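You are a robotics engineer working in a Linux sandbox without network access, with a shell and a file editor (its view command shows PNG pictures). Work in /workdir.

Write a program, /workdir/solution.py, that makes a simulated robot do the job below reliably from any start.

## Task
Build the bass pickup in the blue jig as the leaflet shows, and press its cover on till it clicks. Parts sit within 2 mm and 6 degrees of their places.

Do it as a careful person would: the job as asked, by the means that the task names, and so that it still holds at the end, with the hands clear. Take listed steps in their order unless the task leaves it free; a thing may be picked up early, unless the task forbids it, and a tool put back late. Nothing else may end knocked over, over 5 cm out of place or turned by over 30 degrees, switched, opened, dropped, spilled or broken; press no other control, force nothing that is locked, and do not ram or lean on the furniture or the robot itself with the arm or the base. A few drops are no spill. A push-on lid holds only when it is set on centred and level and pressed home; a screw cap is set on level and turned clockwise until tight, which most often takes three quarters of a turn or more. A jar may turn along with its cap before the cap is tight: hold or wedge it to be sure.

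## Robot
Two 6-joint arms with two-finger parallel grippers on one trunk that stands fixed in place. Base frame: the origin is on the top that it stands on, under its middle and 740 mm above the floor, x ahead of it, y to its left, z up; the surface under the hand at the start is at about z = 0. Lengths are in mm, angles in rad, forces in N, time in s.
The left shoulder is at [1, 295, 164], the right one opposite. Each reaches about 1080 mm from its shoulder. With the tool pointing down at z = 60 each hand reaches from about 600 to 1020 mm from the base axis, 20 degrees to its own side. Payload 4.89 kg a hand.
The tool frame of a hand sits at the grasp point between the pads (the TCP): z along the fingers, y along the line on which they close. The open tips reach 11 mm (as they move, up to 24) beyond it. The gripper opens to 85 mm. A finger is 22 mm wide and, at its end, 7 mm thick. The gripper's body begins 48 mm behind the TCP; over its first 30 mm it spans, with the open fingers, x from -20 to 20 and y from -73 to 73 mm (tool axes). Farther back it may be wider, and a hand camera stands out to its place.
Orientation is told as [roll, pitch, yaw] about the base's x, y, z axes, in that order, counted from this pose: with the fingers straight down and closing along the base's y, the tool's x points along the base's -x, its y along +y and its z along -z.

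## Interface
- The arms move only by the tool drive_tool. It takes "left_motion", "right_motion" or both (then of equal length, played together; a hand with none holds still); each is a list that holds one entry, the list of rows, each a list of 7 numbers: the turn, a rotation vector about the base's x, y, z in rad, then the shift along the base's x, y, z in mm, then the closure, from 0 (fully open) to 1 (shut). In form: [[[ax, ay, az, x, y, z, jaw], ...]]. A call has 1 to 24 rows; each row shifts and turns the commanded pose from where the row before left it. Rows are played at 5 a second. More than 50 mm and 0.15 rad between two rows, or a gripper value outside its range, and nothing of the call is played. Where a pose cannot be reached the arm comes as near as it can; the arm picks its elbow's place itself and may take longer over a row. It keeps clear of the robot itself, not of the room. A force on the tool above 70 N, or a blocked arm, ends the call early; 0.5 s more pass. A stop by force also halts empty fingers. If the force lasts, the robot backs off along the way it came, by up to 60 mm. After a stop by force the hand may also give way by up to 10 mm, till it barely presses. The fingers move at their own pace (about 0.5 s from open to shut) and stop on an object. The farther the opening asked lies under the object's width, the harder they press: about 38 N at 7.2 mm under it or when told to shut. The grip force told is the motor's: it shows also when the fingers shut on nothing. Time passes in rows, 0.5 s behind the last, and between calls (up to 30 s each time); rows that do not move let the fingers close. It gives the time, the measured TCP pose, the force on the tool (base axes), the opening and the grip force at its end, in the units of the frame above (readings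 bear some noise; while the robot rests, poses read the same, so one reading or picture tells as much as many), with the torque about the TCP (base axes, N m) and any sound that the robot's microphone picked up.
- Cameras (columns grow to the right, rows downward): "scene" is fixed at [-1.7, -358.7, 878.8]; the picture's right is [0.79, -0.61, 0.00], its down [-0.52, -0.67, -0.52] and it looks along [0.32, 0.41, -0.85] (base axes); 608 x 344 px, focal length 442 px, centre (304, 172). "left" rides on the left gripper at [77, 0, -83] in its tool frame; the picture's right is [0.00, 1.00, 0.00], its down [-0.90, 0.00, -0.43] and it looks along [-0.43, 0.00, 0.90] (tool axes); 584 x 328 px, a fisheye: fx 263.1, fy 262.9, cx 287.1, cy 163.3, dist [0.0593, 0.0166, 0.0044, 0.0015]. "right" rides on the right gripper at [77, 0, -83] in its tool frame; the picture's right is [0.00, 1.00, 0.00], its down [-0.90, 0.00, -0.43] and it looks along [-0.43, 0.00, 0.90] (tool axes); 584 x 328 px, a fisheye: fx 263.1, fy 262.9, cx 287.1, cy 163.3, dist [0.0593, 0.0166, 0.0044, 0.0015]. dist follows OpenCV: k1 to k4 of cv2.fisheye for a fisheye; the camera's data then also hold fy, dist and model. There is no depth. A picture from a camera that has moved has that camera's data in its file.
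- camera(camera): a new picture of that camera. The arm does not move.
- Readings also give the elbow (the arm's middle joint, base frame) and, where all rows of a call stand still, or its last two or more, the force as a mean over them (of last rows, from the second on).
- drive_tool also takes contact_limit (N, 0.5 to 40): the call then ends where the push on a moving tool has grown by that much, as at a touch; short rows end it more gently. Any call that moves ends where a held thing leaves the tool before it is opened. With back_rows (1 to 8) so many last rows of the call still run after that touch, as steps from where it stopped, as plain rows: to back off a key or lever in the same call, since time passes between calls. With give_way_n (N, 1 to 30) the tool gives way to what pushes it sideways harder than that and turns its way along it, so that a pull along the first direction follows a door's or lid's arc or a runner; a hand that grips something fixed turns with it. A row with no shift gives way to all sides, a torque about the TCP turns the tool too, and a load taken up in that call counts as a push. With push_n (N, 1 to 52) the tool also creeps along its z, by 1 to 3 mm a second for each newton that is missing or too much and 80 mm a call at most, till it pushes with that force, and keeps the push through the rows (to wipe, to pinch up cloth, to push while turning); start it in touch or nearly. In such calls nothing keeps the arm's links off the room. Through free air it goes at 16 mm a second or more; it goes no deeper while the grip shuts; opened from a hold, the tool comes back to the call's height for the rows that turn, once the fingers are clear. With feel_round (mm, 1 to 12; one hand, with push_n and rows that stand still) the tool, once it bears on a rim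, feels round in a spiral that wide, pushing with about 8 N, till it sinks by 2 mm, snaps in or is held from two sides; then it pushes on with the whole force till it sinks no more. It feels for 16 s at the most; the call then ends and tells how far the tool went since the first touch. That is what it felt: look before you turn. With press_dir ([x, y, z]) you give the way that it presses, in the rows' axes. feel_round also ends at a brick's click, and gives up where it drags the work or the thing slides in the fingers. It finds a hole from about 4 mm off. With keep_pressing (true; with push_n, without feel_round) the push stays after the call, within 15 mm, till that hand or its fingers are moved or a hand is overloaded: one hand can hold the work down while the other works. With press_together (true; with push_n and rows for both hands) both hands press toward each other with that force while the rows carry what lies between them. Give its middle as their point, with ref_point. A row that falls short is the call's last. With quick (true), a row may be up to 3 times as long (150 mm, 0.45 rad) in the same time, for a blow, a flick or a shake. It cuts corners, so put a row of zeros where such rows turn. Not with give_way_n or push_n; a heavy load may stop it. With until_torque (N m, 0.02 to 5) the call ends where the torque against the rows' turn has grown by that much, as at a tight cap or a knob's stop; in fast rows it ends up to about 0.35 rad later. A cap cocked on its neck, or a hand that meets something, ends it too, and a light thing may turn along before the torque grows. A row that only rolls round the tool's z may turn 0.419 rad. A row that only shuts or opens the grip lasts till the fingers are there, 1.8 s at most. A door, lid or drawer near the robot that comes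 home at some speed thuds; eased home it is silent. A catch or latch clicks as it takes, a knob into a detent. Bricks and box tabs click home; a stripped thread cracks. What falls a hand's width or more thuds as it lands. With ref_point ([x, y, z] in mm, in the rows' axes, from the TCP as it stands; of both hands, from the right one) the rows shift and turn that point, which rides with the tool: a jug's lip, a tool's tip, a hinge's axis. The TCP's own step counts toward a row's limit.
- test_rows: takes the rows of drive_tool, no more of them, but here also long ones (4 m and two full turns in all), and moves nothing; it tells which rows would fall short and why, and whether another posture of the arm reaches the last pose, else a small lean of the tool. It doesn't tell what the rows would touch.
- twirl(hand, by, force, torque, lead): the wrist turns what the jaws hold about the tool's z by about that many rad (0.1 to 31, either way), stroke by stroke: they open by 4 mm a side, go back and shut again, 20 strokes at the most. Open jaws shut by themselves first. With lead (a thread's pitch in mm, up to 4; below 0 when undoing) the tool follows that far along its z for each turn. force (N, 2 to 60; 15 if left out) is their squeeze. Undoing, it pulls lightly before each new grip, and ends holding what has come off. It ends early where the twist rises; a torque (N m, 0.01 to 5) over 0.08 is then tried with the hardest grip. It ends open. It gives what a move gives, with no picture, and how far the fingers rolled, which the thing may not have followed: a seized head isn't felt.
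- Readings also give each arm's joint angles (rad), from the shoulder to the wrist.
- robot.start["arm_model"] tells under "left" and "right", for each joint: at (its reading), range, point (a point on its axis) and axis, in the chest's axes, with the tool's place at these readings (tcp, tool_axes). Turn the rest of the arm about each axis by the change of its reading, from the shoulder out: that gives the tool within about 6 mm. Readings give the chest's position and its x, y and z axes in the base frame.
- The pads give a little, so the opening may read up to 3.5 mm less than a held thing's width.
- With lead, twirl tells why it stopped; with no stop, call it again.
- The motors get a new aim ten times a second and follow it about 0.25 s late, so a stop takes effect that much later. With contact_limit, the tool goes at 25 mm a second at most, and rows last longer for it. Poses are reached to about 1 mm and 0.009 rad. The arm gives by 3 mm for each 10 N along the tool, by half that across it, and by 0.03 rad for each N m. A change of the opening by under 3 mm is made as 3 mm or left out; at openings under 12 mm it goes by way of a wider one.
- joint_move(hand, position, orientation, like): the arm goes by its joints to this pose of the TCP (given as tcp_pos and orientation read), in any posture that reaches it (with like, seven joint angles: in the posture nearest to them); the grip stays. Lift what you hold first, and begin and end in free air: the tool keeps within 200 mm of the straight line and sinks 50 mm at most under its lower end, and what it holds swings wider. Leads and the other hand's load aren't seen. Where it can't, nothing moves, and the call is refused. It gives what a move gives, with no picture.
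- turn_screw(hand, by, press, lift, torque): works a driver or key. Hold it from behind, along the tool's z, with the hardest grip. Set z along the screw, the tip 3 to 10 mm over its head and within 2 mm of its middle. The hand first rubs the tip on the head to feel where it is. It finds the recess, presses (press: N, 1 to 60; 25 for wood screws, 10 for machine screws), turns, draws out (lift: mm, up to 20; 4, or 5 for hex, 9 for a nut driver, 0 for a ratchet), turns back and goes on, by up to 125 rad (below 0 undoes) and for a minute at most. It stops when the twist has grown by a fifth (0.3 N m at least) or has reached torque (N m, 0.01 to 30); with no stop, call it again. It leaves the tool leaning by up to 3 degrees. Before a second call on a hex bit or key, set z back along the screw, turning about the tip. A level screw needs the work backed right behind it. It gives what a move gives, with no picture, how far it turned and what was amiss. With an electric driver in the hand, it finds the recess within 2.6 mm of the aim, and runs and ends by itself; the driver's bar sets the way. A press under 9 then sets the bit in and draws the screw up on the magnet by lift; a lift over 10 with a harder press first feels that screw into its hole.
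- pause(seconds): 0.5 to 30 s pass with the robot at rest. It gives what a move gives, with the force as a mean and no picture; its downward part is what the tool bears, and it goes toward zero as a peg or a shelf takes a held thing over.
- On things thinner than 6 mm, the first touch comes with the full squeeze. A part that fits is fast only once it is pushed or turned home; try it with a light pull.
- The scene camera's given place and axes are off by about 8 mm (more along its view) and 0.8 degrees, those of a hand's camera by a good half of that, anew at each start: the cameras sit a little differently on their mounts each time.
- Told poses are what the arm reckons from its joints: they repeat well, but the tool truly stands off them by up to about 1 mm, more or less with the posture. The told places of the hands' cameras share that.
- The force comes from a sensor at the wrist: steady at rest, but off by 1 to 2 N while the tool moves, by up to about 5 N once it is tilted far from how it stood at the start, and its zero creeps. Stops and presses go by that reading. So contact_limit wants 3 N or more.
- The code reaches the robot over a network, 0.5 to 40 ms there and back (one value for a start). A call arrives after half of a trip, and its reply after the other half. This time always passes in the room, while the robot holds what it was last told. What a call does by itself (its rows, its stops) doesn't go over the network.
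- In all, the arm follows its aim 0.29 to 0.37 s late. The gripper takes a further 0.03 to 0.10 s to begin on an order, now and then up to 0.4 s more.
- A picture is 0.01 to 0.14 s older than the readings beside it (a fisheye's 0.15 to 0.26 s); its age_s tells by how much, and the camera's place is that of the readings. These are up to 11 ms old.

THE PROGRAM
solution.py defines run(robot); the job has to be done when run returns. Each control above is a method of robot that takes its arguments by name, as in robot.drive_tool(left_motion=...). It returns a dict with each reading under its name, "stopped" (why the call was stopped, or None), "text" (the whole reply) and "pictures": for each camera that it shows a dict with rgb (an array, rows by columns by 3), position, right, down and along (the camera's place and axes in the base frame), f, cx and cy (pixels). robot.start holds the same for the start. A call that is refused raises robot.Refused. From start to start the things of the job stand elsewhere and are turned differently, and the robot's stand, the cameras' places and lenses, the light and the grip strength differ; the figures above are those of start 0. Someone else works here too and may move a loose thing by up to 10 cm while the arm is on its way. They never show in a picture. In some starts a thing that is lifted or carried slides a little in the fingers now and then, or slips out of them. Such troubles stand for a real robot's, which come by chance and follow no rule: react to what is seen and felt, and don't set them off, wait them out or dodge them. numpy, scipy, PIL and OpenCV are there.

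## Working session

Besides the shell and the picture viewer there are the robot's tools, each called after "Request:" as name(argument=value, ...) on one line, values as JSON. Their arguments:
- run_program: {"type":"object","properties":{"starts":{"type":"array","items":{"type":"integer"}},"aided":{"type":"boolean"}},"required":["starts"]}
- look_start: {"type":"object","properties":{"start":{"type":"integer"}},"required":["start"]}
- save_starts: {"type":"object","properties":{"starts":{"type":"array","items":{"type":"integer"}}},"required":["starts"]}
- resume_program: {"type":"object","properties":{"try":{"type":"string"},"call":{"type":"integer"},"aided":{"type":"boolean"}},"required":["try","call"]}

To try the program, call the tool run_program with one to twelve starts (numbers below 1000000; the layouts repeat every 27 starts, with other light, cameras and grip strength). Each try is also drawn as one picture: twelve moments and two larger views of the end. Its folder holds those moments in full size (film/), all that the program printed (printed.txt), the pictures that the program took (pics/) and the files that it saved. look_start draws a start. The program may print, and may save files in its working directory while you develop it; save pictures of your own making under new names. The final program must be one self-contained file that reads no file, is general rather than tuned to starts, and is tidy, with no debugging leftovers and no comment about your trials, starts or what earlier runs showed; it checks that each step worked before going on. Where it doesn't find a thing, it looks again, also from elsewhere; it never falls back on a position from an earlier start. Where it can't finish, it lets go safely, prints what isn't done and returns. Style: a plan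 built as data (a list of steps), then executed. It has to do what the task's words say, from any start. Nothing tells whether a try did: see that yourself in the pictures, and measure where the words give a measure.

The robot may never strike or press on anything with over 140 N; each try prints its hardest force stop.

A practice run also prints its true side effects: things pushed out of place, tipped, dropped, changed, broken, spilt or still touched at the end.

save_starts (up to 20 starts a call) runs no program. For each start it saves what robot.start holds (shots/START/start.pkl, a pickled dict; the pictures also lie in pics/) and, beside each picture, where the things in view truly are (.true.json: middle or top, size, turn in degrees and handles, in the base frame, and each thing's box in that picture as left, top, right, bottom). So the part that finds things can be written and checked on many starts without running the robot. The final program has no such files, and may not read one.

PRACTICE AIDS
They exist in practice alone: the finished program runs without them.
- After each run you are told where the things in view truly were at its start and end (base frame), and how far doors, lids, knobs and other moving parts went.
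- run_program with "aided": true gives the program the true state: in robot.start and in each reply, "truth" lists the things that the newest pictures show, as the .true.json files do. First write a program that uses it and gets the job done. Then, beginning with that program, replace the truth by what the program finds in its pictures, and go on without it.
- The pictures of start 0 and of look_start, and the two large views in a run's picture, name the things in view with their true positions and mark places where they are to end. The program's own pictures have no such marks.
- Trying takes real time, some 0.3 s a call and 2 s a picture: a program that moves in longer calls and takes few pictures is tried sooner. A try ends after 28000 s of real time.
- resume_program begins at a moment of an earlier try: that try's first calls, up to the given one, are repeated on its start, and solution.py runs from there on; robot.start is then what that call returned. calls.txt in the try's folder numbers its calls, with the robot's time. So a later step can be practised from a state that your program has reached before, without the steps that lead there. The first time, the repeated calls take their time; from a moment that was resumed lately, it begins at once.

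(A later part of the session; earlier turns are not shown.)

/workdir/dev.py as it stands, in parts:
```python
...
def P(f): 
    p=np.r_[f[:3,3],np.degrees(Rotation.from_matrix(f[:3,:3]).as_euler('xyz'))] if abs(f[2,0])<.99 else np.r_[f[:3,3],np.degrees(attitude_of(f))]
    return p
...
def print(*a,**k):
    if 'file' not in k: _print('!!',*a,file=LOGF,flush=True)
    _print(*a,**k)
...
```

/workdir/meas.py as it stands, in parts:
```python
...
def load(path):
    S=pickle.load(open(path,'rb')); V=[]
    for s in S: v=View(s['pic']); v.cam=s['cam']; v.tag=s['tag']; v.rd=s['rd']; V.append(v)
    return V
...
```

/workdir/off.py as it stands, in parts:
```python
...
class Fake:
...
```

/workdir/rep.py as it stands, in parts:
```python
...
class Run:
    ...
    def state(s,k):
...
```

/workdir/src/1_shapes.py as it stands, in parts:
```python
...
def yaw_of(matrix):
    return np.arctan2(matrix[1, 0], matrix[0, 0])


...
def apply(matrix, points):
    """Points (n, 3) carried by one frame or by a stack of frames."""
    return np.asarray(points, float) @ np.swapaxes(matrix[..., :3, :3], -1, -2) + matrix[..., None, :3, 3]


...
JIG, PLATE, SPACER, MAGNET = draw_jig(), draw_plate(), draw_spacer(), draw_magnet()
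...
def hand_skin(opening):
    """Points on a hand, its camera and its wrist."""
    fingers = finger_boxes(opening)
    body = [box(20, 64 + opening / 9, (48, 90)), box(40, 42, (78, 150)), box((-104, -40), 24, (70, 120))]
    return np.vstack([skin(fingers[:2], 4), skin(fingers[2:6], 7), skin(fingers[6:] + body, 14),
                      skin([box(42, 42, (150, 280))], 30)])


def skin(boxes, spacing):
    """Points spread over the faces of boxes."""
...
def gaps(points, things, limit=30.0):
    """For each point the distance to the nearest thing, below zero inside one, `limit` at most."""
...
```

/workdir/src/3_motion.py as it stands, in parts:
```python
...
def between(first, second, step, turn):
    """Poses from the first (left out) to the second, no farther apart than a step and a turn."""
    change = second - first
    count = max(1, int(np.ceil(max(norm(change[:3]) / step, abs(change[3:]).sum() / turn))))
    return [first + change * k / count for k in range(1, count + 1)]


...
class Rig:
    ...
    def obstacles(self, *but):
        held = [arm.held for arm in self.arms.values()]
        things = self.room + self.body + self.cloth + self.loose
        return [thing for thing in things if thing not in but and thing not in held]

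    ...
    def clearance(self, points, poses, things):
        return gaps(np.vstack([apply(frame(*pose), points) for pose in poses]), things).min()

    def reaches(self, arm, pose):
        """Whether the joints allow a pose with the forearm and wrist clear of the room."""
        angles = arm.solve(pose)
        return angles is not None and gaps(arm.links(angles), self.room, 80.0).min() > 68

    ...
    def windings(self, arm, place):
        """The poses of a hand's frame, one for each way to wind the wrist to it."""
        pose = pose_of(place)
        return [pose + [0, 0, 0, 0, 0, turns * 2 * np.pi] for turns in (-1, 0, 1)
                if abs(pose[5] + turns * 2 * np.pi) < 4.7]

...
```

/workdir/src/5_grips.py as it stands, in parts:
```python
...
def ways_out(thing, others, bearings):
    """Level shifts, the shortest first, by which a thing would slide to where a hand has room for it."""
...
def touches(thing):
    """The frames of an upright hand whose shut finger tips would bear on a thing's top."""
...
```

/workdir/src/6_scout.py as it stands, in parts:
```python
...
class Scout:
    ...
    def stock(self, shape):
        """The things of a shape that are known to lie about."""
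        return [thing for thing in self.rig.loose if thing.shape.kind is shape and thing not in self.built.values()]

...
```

```bash
cd /workdir; grep -v 'test:' runs/031_start193/log.txt | sed -n '120,260p' | cut -c1-230
```

```text
 DROP at row 0
   #147 r n1 d [-0.02 -0.21 -8.3 ]  -> [329.1 -47.7  88.9] [ -2  -3 253] F [0.6 0.6 1. ] w 16.0 it left the tool (practice) 
!! far spacer: the spacer slipped out of the fingers
   #148 r n3 d [ 0.  0. 25.]  -> [328.8 -47.8 113.8] [ -2  -3 253] F [-0.5  0.2 -0.3] w 16.0  
   #149 r n3 d [0.88 0.33 0.  ]  -> [330.4 -47.7 113.9] [  3   4 262] F [-0.3  0.1  0.3] w 9.9  
   #150 r n10 d [ -0.15   0.09 -42.93] co=5 -> [330.6 -47.4  72.5] [  3   2 262] F [-1.  -0.6  5. ] w 9.9  
   #151 r n11 d [  0.   0. -14.] co=10 -> [330.7 -47.3  72.5] [  3   2 262] F [-0.1  0.1  1.6] w 9.9 STOP 
   #152 r n24 d [ 1.25 -0.72  0.  ] pu=4 -> [331.1 -48.8  72.1] [ -5   7 260] F [-1.9 -1.   4.3] w 9.6  
   #153 r n12 d [  0.     0.   -15.15] co=10 -> [331.5 -49.5  71.1] [-10   3 258] F [0.4 0.2 2.3] w 9.6 STOP 
   #154 r n24 d [-2.64 -1.22  0.  ] pu=4 -> [329.5 -48.7  70.2] [  2   2 259] F [-0.1  0.8  0.6] w 9.9  
   #155 r n10 d [  0.     0.   -13.25] co=10 -> [329.1 -49.2  64.9] [  3   2 259] F [1.1 0.  2.8] w 9.9 STOP 
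   #156 r n3 d [ 0.  0. 26.]  -> [329.1 -49.2  90.5] [  2   2 259] F [-0.4 -0.4 -0.3] w 9.9  
 tamp False [11.55 10.15  3.95]
   #158 r n6 d [23.88  1.27 29.16]  -> [353.4 -47.7 119.6] [  0 249   4] F [-0.8  0.7  0.2] w 85.1  
   #161 r n14 d [-3.97 88.99  0.1 ]  -> [349.9  41.3 119.5] [  -2  257 1569] F [-1.2  0.2 -0.1] w 85.1  
   #164 r n24 d [  -0.15 -177.92    0.13]  -> [ 350.3 -136.   119.9] [    0   255 -1571] F [1.  0.2 1. ] w 85.1  
   #165 r n1 d [0. 0. 0.]  -> [ 350.2 -135.9  119.9] [    0   255 -1569] F [0.9 0.  1. ] w 85.1  
 seek spacer missing 0 tumbled [327.73 -41.08  39.52  -2.02  -8.77  21.47] 0.79
 search spacer [329.29 -47.59  62.69] missing 0 [array([327.73, -41.08,  39.52,  -2.02,  -8.77,  21.47])]
   #168 r n20 d [-32.89  93.65 -10.06]  -> [317.3 -42.4 109.5] [ -37 -157  377] F [0.6 0.1 0.4] w 36.0  
 grasp right at [327.73 -41.08  39.52  -2.02  -8.77  21.47] cost 0.7 [323.68 -41.68  65.42  -2.02  -8.77  21.47] 24.0 36.0 False
 confirm #169 spacer True [328.05 -40.96  39.53  -1.98  -8.77  21.15] 0.83
   #170 r n1 d [  3.25   0.47 -19.63]  -> [320.7 -41.9  89.7] [ -37 -155  370] F [0.3 0.2 1.3] w 36.0  
   #171 r n5 d [  2.62   0.33 -17.65] co=5 -> [323.3 -41.4  71.5] [ -37 -155  370] F [1.1 0.  0.9] w 36.0  
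   #172 r n6 d [ 0.97  0.06 -6.66] co=4.0 -> [324.5 -41.3  65.3] [ -37 -155  370] F [-0.2  0.9  0.3] w 36.0  
   #173 r n1 d [0. 0. 0.]  -> [324.5 -41.2  65.4] [ -37 -155  370] F [-0.2  0.8  0.4] w 24.0  
   #174 r n3 d [0. 0. 8.]  -> [324.6 -41.3  73.2] [ -37 -155  370] F [ 0.2  0.5 -1.2] w 24.0  
   #175 r n3 d [ 0.  0. 32.]  -> [324.3 -41.4 105.7] [ -37 -155  370] F [ 0.5  0.7 -1.6] w 24.0  
   #177 r n6 d [ 40.82 -84.19 -31.34]  -> [ 365.5 -125.2   74.6] [ 2  0 -2] F [0.1 0.8 0.6] w 24.0  
   #178 r n9 d [ -0.1   -0.11 -42.15] co=4.0 -> [ 365.8 -125.3   45.9] [ 2  0 -2] F [0.4 1.4 1.7] w 24.0 STOP 
   #179 r n24 d [ -0.02  -0.03 -16.8 ] co=3 -> [ 365.6 -125.3   45.9] [ 2  0 -2] F [0.  1.2 1.3] w 24.0 STOP 
   #180 r n2 d [0. 0. 0.]  -> [ 365.6 -125.3   45.8] [ 2  0 -2] F [0.  1.3 0.5] w 32.0  
   #181 r n3 d [-0.01 -0.01 12.  ]  -> [ 365.3 -125.1   57.9] [ 2  0 -2] F [ 0.4  0.5 -0.2] w 32.0  
   #182 r n1 d [ 0.  0. 18.]  -> [ 365.2 -125.3   76. ] [ 2  0 -2] F [ 0.   0.7 -0.2] w 32.0  
 set_down [ 365.27 -125.34   75.92    0.08   -0.03   -0.09]
   #184 r n3 d [-0.26  0.08 -4.69]  -> [ 365.3 -125.4   71.1] [ 2  0 -2] F [-0.1  0.3  0.4] w 36.0  
 grasp right at [ 365.02 -125.27    0.      0.      0.     -0.04] cost 2.0 [ 365.02 -125.27   26.22    0.      0.     -0.04] 24.0 36.0 True
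 confirm #185 spacer False [ 367.81 -122.79    0.03   -0.     -0.     -2.1 ] 0.25
!! far spacer: the spacer is no longer where it was
   #186 r n3 d [ 0.  0. 25.]  -> [ 365.1 -125.3   96.1] [ 2  0 -2] F [-0.3  0.5  0.3] w 36.0  
   #188 r n4 d [26.68  2.53  1.77]  -> [ 391.4 -123.2   97.6] [  2 250   2] F [0.  0.  0.4] w 84.8  
   #191 r n14 d [-3.81 89.09  0.1 ]  -> [388.5 -33.9  97.8] [   3  253 1569] F [-1.5  0.6  0.3] w 84.8  
   #194 r n24 d [  -0.19 -177.91    0.04]  -> [ 388.1 -211.    98.3] [    2   255 -1567] F [ 1.5 -0.2  0.8] w 84.8  
   #195 r n1 d [0. 0. 0.]  -> [ 388.  -211.    98.3] [    2   255 -1567] F [1.3 0.  0.9] w 84.8  
 seek spacer missing 0 tumbled [ 365.77 -129.57   10.25  -46.57   -0.26   -2.29] 0.82
 search spacer [ 367.81 -122.79    0.03] missing 0 [array([ 365.77, -129.57,   10.25,  -46.57,   -0.26,   -2.29])]
   #198 r n10 d [  3.56 351.18 -12.71]  -> [390.7 140.3  84.8] [   -2     0 -1567] F [-0.2  0.6 -0.1] w 36.5  
 grasp right at [391.44 139.83  14.11   0.02  -0.14  90.02] cost 0.7 [391.45 139.76  40.33  -0.02   0.14 -89.98] 24.0 36.0 True
 confirm #199 spacer True [390.79 138.05  14.18   0.01  -0.08  89.66] 0.84
   #200 r n1 d [ -0.47  -1.87 -19.76]  -> [390.5 137.8  65.1] [   -2     2 -1576] F [ 0.  -0.3  1.1] w 36.5  
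   #201 r n5 d [  0.08   0.08 -17.91] co=5 -> [391. 138.  47.] [   -2     2 -1576] F [0.  0.4 0.7] w 36.5  
   #202 r n6 d [-0.07  0.01 -6.88] co=4.0 -> [390.8 138.1  40.3] [   -2     2 -1576] F [-0.7  0.2  0.9] w 36.5  
   #203 r n1 d [0. 0. 0.]  -> [390.7 138.1  40.4] [   -2     2 -1576] F [-0.6  0.2  1. ] w 24.0  
   #204 r n3 d [0. 0. 8.]  -> [390.8 138.   48.3] [   -2     2 -1576] F [0.1 0.6 0.5] w 24.0  
   #205 r n3 d [ 0.  0. 32.]  -> [390.7 137.8  80.3] [   -2     2 -1576] F [-0.4  0.4  0.1] w 24.0  
   #207 r n16 d [ -60.93 -185.42   16.62]  -> [329.8 -46.3  97.3] [  7   2 255] F [0.1 1.3 0.3] w 24.0  
 sight #208 grip [ -0.33   0.16 -26.13  -0.01  -0.19   0.  ] ag 0.92 jig [ 326.57  -35.41   -0.13    0.01    0.   -165.12] 0.66 off seat [  0.18  -1.32  41.34   0.32  -0.1  179.9 ]
   #209 r n1 d [ 0.63 -0.44 -8.16]  -> [329.1 -46.9  89.3] [  7   2 253] F [0.1 0.7 1.3] w 24.0  
   #210 r n4 d [ 0.4  -0.2  -8.12] co=6 -> [330.4 -46.7  80.9] [  7   2 255] F [0.  1.1 0.5] w 24.0  
 sight #211 grip [ -0.34   0.16 -26.13  -0.01  -0.17  -0.  ] ag 0.84 jig [ 326.53  -35.16   -0.06    0.01   -0.   -165.17] 0.67 off seat [ -0.3   -0.66  24.68   0.33  -0.08 179.91]
   #212 r n2 d [-0.01  0.01 -1.93] co=10 -> [330.3 -46.7  78.6] [ -7   2 255] F [0.  1.  0.3] w 24.0  
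   #213 r n4 d [ 0.03 -0.17 -1.39] co=4.0 -> [329.8 -47.8  77.7] [ -5   2 253] F [0.4 0.7 0.6] w 24.0  
   #214 r n13 d [ 0.18  0.16 -4.57] co=5 -> [329.9 -47.7  72.6] [  7   2 253] F [0.  0.2 0.7] w 24.0  
   #215 r n19 d [  0.     0.   -17.59] co=5 -> [329.8 -47.7  54.6] [  7   2 255] F [-0.2  0.6  0.7] w 24.0  
 insert True (0, 0) err [ 0.7   0.25 -1.67] [ 0.4  -0.06 -0.04] lowest 0.0
   #216 r n2 d [0. 0. 0.]  -> [329.8 -47.7  54.6] [  7   2 255] F [-0.2  0.5  0.8] w 32.0  
   #217 r n3 d [ 0.04 -0.05 12.  ]  -> [329.8 -47.8  66.6] [  7   2 253] F [-0.3  0.6  0. ] w 32.0  
   #218 r n1 d [ 0.  0. 18.]  -> [329.8 -48.   84.4] [  7   2 253] F [0.4 0.  0.3] w 32.0  
   #219 r n3 d [0.04 0.54 0.34]  -> [330.3 -46.7  84.4] [ -7   3 262] F [-0.7  0.4  0.3] w 9.9  
   #220 r n4 d [ -0.1   -0.16 -13.81] co=5 -> [330.  -47.   71.6] [ -4   2 256] F [-0.5  0.5  0.7] w 9.9  
   #221 r n11 d [  0.     0.   -14.17] co=10 -> [330.1 -46.6  58.2] [ -2   2 256] F [-1.  -0.7  3.9] w 9.9  
   #222 r n3 d [ 0.  0. 26.]  -> [329.9 -47.3  82.7] [ -4   2 256] F [0.1 0.9 0.2] w 9.9  
 tamp False [-2.84]
!! far spacer: the spacer is not in its seat
   #223 r n3 d [ 0.  0. 25.]  -> [330.  -47.  108.4] [ -4   2 256] F [ 0.2  0.2 -0.3] w 9.9  
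   #224 r n3 d [-0.   -0.09  0.  ]  -> [330.  -47.1 107.9] [ -4   2 256] F [ 0.5  0.2 -0.3] w 9.9  
   #225 r n9 d [ -0.01  -0.04 -36.98] co=5 -> [329.8 -47.1  71.1] [  2  -3 257] F [ 0.3 -0.1 -0.1] w 9.9  
   #226 r n11 d [  0.     0.   -14.02] co=10 -> [329.8 -47.3  58.5] [  2  -3 257] F [-1.1  0.2  3.3] w 9.9  
   #227 r n3 d [ 0.  0. 26.]  -> [329.8 -47.4  82.9] [  2  -3 257] F [0.4 0.  0.4] w 9.9  
 tamp False [-2.54]
   #229 r n6 d [23.41 -0.22 36.93]  -> [353.8 -48.4 119.8] [  2 251   2] F [-0.3  0.8  0.3] w 85.1  
   #232 r n14 d [-4.05 89.24  0.04]  -> [350.6  40.9 120.2] [   3  253 1572] F [-1.4 -0.1  0.6] w 85.1  
   #235 r n24 d [  -0.39 -177.73   -0.08]  -> [ 349.9 -136.5  119.8] [   -2   255 -1569] F [1.1 0.4 0.3] w 85.1  
   #236 r n1 d [0. 0. 0.]  -> [ 349.9 -136.4  119.8] [   -2   255 -1569] F [1.  0.4 0.2] w 85.1  
 seek spacer missing 0  [329.21 -47.84  28.96   0.18  -0.03  14.6 ] 0.97
 search spacer [329.33 -47.47  28.48] missing 0 [array([329.21, -47.84,  28.96,   0.18,  -0.03,  14.6 ])]
   #239 r n17 d [-20.3   88.35 -19.71]  -> [329.4 -47.7 100.8] [  5   0 257] F [0.5 0.4 0.8] w 36.5  
 grasp right at [329.21 -47.84  28.96   0.18  -0.03  14.6 ] cost 3.4 [329.21 -47.92  55.18   0.18  -0.03  14.6 ] 24.0 36.0 True
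 confirm #240 spacer True [328.69 -48.04  28.78   0.18   0.1   14.46] 0.97
   #241 r n1 d [ -0.44  -0.32 -20.37]  -> [328.6 -48.3  80.2] [  5   0 255] F [-0.3  0.4  0.3] w 36.5  
   #242 r n5 d [  0.03   0.06 -18.06] co=5 -> [328.5 -48.1  61.8] [  5   0 255] F [0.2 0.4 0.6] w 36.5  
   #243 r n6 d [ 0.07 -0.02 -6.94] co=4.0 -> [328.7 -48.3  55.3] [  5   0 255] F [0.2 0.4 0.2] w 36.5  
   #244 r n1 d [0. 0. 0.]  -> [328.7 -48.4  55.3] [  5   0 248] F [0.1 0.4 0.2] w 24.0  
   #245 r n3 d [0. 0. 8.]  -> [328.8 -47.9  62.9] [  5   0 248] F [0.6 0.1 0.4] w 24.0  
   #246 r n3 d [ 0.  0. 32.]  -> [328.8 -47.9  95.4] [  5   0 248] F [-0.5  0.2  0.1] w 24.0  
   #248 r n3 d [1.1  0.73 2.19]  -> [329.3 -47.   97.4] [ -2   6 257] F [ 0.   0.8 -0.7] w 24.0  
 sight #249 grip [  0.19   0.17 -26.88  -0.01   0.38   0.03] ag 0.84 jig [ 326.39  -35.46   -0.06    0.      0.01 -165.27] 0.7 off seat [   0.07   -0.76   40.41   -0.12    0.71 -179.85]
   #250 r n1 d [-0.22 -0.61 -7.66]  -> [328.9 -48.1  89.8] [ -1  -7 256] F [0.  0.3 0.7] w 24.0  
   #251 r n4 d [ 0.17  0.07 -8.02] co=6 -> [329.6 -47.9  81.6] [ -1  -7 256] F [0.2 0.4 0.8] w 24.0  
 sight #252 grip [  0.18   0.15 -26.98  -0.01   0.52   0.06] ag 0.71 jig [ 326.28  -35.3    -0.24    0.01   -0.01 -165.16] 0.69 off seat [  -0.04    0.42   24.67   -0.13    0.1  -179.91]
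   #253 r n3 d [-0.22  0.26 -2.04] co=10 -> [329.5 -47.8  79.4] [ -1  -7 256] F [0.5 0.7 0.5] w 24.0  
   #254 r n4 d [-0.06  0.06 -1.43] co=4.0 -> [329.6 -48.   78.4] [ -1  -7 256] F [0.3 0.3 0.3] w 24.0  
   #255 r n13 d [-0.09  0.12 -4.58] co=5 -> [329.7 -47.9  73.2] [ -1  -7 256] F [0.  0.4 0.9] w 24.0  
   #256 r n19 d [  0.     0.   -17.57] co=5 -> [329.5 -48.   56. ] [ -1  -7 256] F [0.2 0.7 0.4] w 24.0  
 insert True (0, 0) err [-0.1   0.43 -0.95] [-0.06  0.11  0.08] lowest 0.0
   #257 r n2 d [0. 0. 0.]  -> [329.5 -48.   56. ] [ -1  -7 256] F [0.2 0.3 0.6] w 32.0  
   #258 r n3 d [-0.09 -0.02 12.  ]  -> [329.7 -47.5  67.5] [ -1  -7 256] F [ 0.2  0.1 -0.2] w 32.0  
   #259 r n1 d [ 0.  0. 18.]  -> [329.6 -47.7  85.8] [ -1  -7 256] F [0.  0.1 0.3] w 32.0  
   #260 r n3 d [0.16 0.39 0.  ]  -> [330.3 -46.9  85.5] [ -1  -7 256] F [0.4 0.5 0. ] w 9.9  
   #261 r n4 d [ -0.19  -0.13 -14.86] co=5 -> [329.1 -46.7  70.6] [ -1  -7 256] F [0.1 0.  0.7] w 9.9  
   #262 r n11 d [  0.     0.   -13.92] co=10 -> [329.2 -46.8  58.1] [ -2  -5 257] F [-0.4  0.1  5.6] w 9.9  
   #263 r n3 d [ 0.  0. 26.]  -> [329.2 -46.9  82.2] [ -2  -7 257] F [-0.2 -0.1  0. ] w 9.9  
 tamp False [-2.76]
!! far spacer: the spacer is not in its seat
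   #264 r n3 d [ 0.  0. 25.]  -> [328.9 -47.2 107.3] [ -2  -7 257] F [-0.1  0.2  0.3] w 9.9  
   #265 r n3 d [ 0.41 -0.23  0.  ]  -> [330.  -47.4 107.1] [  5   0 257] F [0.2 0.2 0.2] w 9.9  
   #266 r n9 d [ -0.1    0.02 -36.55] co=5 -> [330.3 -47.3  70.9] [ -2   7 257] F [0.1 0.4 0.9] w 9.9  
   #267 r n11 d [  0.     0.   -14.01] co=10 -> [330.2 -47.4  58.2] [ -2   5 257] F [-1.4 -0.7  5.7] w 9.9  
   #268 r n3 d [ 0.  0. 26.]  -> [329.7 -47.6  83.2] [ -2   7 256] F [ 0.3 -0.3 -0.1] w 9.9  
 tamp False [-2.66]
   #270 r n6 d [23.97 -0.39 36.96]  -> [353.3 -47.9 119.6] [  0 249  -5] F [-0.2  0.3  0.6] w 85.1  
   #273 r n14 d [-3.75 88.99  0.1 ]  -> [350.3  41.1 119.5] [   2  253 1564] F [-0.9  0.5  0.1] w 85.1  
   #276 r n24 d [  -0.15 -177.89    0.13]  -> [ 350.4 -136.1  119.4] [    5   251 -1573] F [ 1.5 -0.2 -0.2] w 85.1  
   #277 r n1 d [0. 0. 0.]  -> [ 350.5 -135.9  119.4] [    5   251 -1571] F [ 1.3 -0.2 -0.4] w 85.1  
 seek spacer missing 0  [330.67 -47.94  28.39   0.05  -0.06  14.76] 0.98
 search spacer [329.83 -47.79  29.02] missing 0 [array([330.67, -47.94,  28.39,   0.05,  -0.06,  14.76])]
   #280 r n17 d [-19.44  88.47 -18.66]  -> [330.8 -48.  102. ] [  2  -5 251] F [-0.1  0.1  0.1] w 35.5  
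 grasp right at [330.67 -47.94  28.39   0.05  -0.06  14.76] cost 4.1 [330.65 -47.97  56.11   0.05  -0.06  14.76] 24.0 36.0 True
 confirm #281 spacer True [330.46 -47.8   28.3    0.05  -0.    14.67] 1.0
   #282 r n1 d [ -0.17   0.05 -20.35]  -> [330.6 -48.1  81. ] [  1  -1 251] F [-0.1  0.5  1.1] w 35.5  
   #283 r n5 d [ -0.03   0.06 -17.99] co=5 -> [330.9 -47.8  63.3] [  0   0 258] F [-0.1  0.4  0.2] w 35.5  
   #284 r n6 d [-0.12 -0.04 -7.08] co=4.0 -> [331.  -47.6  56.7] [  0   0 257] F [0.  0.6 0.5] w 35.5  
   #285 r n1 d [0. 0. 0.]  -> [331.4 -47.4  58.1] [  0   0 257] F [-0.6 -0.3  6.3] w 15.7  
   #286 r n1 d [0. 0. 0.]  -> [331.4 -47.4  58.1] [  0   0 257] F [0.1 0.2 0.6] w 35.5  
!! far spacer: the fingers missed the spacer
   #287 r n3 d [ 0.  0. 25.]  -> [330.3 -47.1  81.1] [  0   0 257] F [ 0.   0.3 -0.6] w 35.5  
   #288 r n3 d [-1.03  0.18  3.28]  -> [330.3 -47.3  84.1] [  0   0 257] F [0.3 0.4 0.2] w 9.6  
   #289 r n4 d [ -0.19  -0.01 -13.77] co=5 -> [329.4 -46.6  70.3] [  0   0 257] F [ 0.  -0.2  0.8] w 9.6  
   #290 r n11 d [  0.     0.   -13.83] co=10 -> [328.8 -47.6  58.2] [  0   0 257] F [-0.4 -0.3  5. ] w 9.6  
   #291 r n3 d [ 0.  0. 26.]  -> [328.9 -47.1  82.4] [  0   0 257] F [-0.1  0.3  0.8] w 9.6  
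 tamp False [-2.66]
```

```bash
cd /workdir; export OMP_NUM_THREADS=1 OPENBLAS_NUM_THREADS=1; cat t84.py; grep -n -A12 'review magnet' runs/031_start205/log.txt | cut -c1-250 | head -40; ls runs/031_start205
```

```text
from rep import *
def case(run,k,shape,place,tumbled):
    R=Run(run); job=R.state(k); st=pickle.load(open('shots/0/start.pkl','rb'))
    t=(job.stock(shape) or [None])[0]
    if t is None: print('none in stock; built',list(job.built)); t=Thing(shape,np.eye(4)); job.rig.loose.append(t)
    t.frame=frame(*place[:3],*np.radians(place[3:])); t.shape=TUMBLED[shape] if tumbled else shape
    lift_to_ground(t,job.rig.bench)
    fk=Fake(st); fk.rd.update(job.rig.reading); job.rig.robot=fk
    for a in job.rig.arms.values(): a.calibrated=True
    print(run,P(t.frame),'grasps',sorted(round(g.cost,1) for g in roomy_grasps(t,job.rig.obstacles(t))))
    g=job.go_to_grasp(t); print('  ',g and (P(g.hand),g.width,g.opening,g.direct))
    if not g: job.drag=lambda t,w: print('drag',w); t0=time.time(); job.drag_free(shape); print(time.time()-t0)
if __name__=='__main__':
    case('028_start156',4,MAGNET,[313.52,191.22,5.28,91.49,-1.57,177.63],True)
    case('028_start158',4,MAGNET,[219.44,180.34,-1.79,0.32,-0.31,65.26],False)
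    case('028_start139',2,SPACER,[324.38,26.42,4.86,-27.98,-0.02,14.79],True)
    case('019_start113',17,COVER,[321.12,-32.4,8.96,18.45,0.07,174.53],True)
    case('019_start114',1,SPACER,[246.15,223.4,-0.46,-0.09,-0.02,168.8],False)
205: review magnet missing 0 poles missing 0
206- grasp right at [323.1  241.81   0.36  -0.08   0.46 174.05] NONE
207- grasp right at [323.1  241.81   0.36  -0.08   0.46 174.05] NONE
208- grasp right at [323.1  241.81   0.36  -0.08   0.46 174.05] NONE
209- grasp right at [323.1  241.81   0.36  -0.08   0.46 174.05] NONE
210-!! Stopped: there is no magnet that a hand can take
211-!! Not done: near magnet, far coil, near coil, far pole piece 1, far pole piece 2, far pole piece 3, far pole piece 4, far pole piece 5, near pole piece 1, near pole piece 2, near pole piece 3, near pole piece 4, near pole piece 5, cover
212-   #214 r n19 d [  -8.78 -419.68  393.37]  -> [ 315.4 -285.2  498.8] [0 3 0] F [-0.1  0.1 -0.6] w 85.2  
213-END calls 214 cpu 64 MB 367
calls.txt
film
film.png
log.txt
o069_confirm.jpg
o078_sight.jpg
o081_sight.jpg
o094_seat.jpg
o097_confirm.jpg
o106_sight.jpg
o109_sight.jpg
o122_seat.jpg
o125_confirm.jpg
o134_sight.jpg
o137_sight.jpg
o150_seat.jpg
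o153_confirm.jpg
o184_confirm.jpg
o197_sight.jpg
o200_sight.jpg
o212_seat.jpg
pics
printed.txt
solution.py
state00.pkl
state01.pkl
state02.pkl
state03.pkl
state04.pkl
vlog.pkl
```

```bash
cd /workdir; export OMP_NUM_THREADS=1 OPENBLAS_NUM_THREADS=1; cat > t89.py <<'E'
from rep import *
R=Run('031_start205'); job=R.state(4); st=pickle.load(open('shots/0/start.pkl','rb'))
rig=job.rig
fk=Fake(st); fk.rd.update(job.rig.reading); job.rig.robot=fk
t=job.stock(MAGNET)[0]; print(P(t.frame)); others=rig.obstacles(t)
print([(o.shape.name,np.round(gaps(apply(t.frame,skin(t.shape.boxes,6)),[o]).min(),1)) for o in others])
bearings = [yaw_of(thing.frame) + k * np.pi / 4 for thing in (rig.bench, job.built["jig"]) for k in range(8)]
ways=list(itertools.islice(ways_out(t,others,bearings),12)); print(np.round(ways,1))
points=hand_skin(0.0)
for arm in rig.arms.values():
  for hand in touches(t):
    for pose in rig.windings(arm,hand):
        print(arm.name,np.round(pose,2),rig.reaches(arm,pose),[round(rig.clearance(points,[pose,*between(pose,pose+np.r_[w,0,0,0],8,1)],others),1) for w in ways[:4]])
E
python t89.py | head -60
```

```text
[323.1  241.81   0.36  -0.08   0.46 174.05]
[('trays', np.float64(2.6)), ('leaflet', np.float64(30.0)), ('furniture', np.float64(30.0)), ('bench', np.float64(0.0)), ('trunk', np.float64(30.0)), ("arm's foot", np.float64(30.0)), ("arm's foot", np.float64(30.0)), ('cloth', np.float64(30.0)), ('jig', np.float64(11.8)), ('cover', np.float64(30.0)), ('baseplate', np.float64(30.0)), ('spacer', np.float64(30.0)), ('spacer', np.float64(30.0)), ('coil', np.float64(30.0)), ('coil', np.float64(30.0)), ('magnet', np.float64(30.0)), ('pole piece', np.float64(30.0)), ('pole piece', np.float64(30.0)), ('pole piece', np.float64(30.0)), ('pole piece', np.float64(30.0)),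 ('pole piece', np.float64(30.0)), ('pole piece', np.float64(30.0)), ('pole piece', np.float64(30.0)), ('pole piece', np.float64(30.0)), ('pole piece', np.float64(30.0)), ('pole piece', np.float64(30.0))]
[]
right [323.08 241.8   30.91   0.     0.    -1.67] True []
right [323.08 241.8   30.91   0.     0.     4.61] False []
right [323.08 241.8   30.94   0.     0.    -0.1 ] True []
right [323.08 241.8   30.91   0.     0.     1.47] True []
right [323.08 241.8   30.94   0.     0.    -3.25] False []
right [323.08 241.8   30.94   0.     0.     3.04] True []
right [323.49 245.78  30.91   0.     0.    -1.67] True []
right [323.49 245.78  30.91   0.     0.     4.61] False []
right [323.49 245.78  30.94   0.     0.    -0.1 ] True []
right [323.49 245.78  30.91   0.     0.     1.47] True []
right [323.49 245.78  30.94   0.     0.    -3.25] False []
right [323.49 245.78  30.94   0.     0.     3.04] True []
right [322.66 237.83  30.91   0.     0.    -1.67] True []
right [322.66 237.83  30.91   0.     0.     4.61] False []
right [322.66 237.83  30.93   0.     0.    -0.1 ] True []
right [322.66 237.83  30.91   0.     0.     1.47] True []
right [322.66 237.83  30.93   0.     0.    -3.25] False []
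right [322.66 237.83  30.93   0.     0.     3.04] True []
right [323.8  248.77  30.91   0.     0.    -1.67] True []
right [323.8  248.77  30.91   0.     0.     4.61] False []
right [323.8  248.77  30.94   0.     0.    -0.1 ] True []
right [323.8  248.77  30.91   0.     0.     1.47] True []
right [323.8  248.77  30.94   0.     0.    -3.25] False []
right [323.8  248.77  30.94   0.     0.     3.04] True []
right [322.35 234.84  30.91   0.     0.    -1.67] True []
right [322.35 234.84  30.91   0.     0.     4.61] False []
right [322.35 234.84  30.93   0.     0.    -0.1 ] True []
right [322.35 234.84  30.91   0.     0.     1.47] True []
right [322.35 234.84  30.93   0.     0.    -3.25] False []
right [322.35 234.84  30.93   0.     0.     3.04] True []
left [323.08 241.8   30.91   0.     0.    -1.67] True []
left [323.08 241.8   30.91   0.     0.     4.61] False []
left [323.08 241.8   30.94   0.     0.    -0.1 ] True []
left [323.08 241.8   30.91   0.     0.     1.47] True []
left [323.08 241.8   30.94   0.     0.    -3.25] False []
left [323.08 241.8   30.94   0.     0.     3.04] False []
left [323.49 245.78  30.91   0.     0.    -1.67] True []
left [323.49 245.78  30.91   0.     0.     4.61] False []
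left [323.49 245.78  30.94   0.     0.    -0.1 ] True []
left [323.49 245.78  30.91   0.     0.     1.47] True []
left [323.49 245.78  30.94   0.     0.    -3.25] False []
left [323.49 245.78  30.94   0.     0.     3.04] False []
left [322.66 237.83  30.91   0.     0.    -1.67] True []
left [322.66 237.83  30.91   0.     0.     4.61] False []
left [322.66 237.83  30.93   0.     0.    -0.1 ] True []
left [322.66 237.83  30.91   0.     0.     1.47] True []
left [322.66 237.83  30.93   0.     0.    -3.25] False []
left [322.66 237.83  30.93   0.     0.     3.04] False []
left [323.8  248.77  30.91   0.     0.    -1.67] True []
left [323.8  248.77  30.91   0.     0.     4.61] False []
left [323.8  248.77  30.94   0.     0.    -0.1 ] True []
left [323.8  248.77  30.91   0.     0.     1.47] True []
left [323.8  248.77  30.94   0.     0.    -3.25] False []
left [323.8  248.77  30.94   0.     0.     3.04] False []
left [322.35 234.84  30.91   0.     0.    -1.67] True []
left [322.35 234.84  30.91   0.     0.     4.61] False []
left [322.35 234.84  30.93   0.     0.    -0.1 ] True []
```

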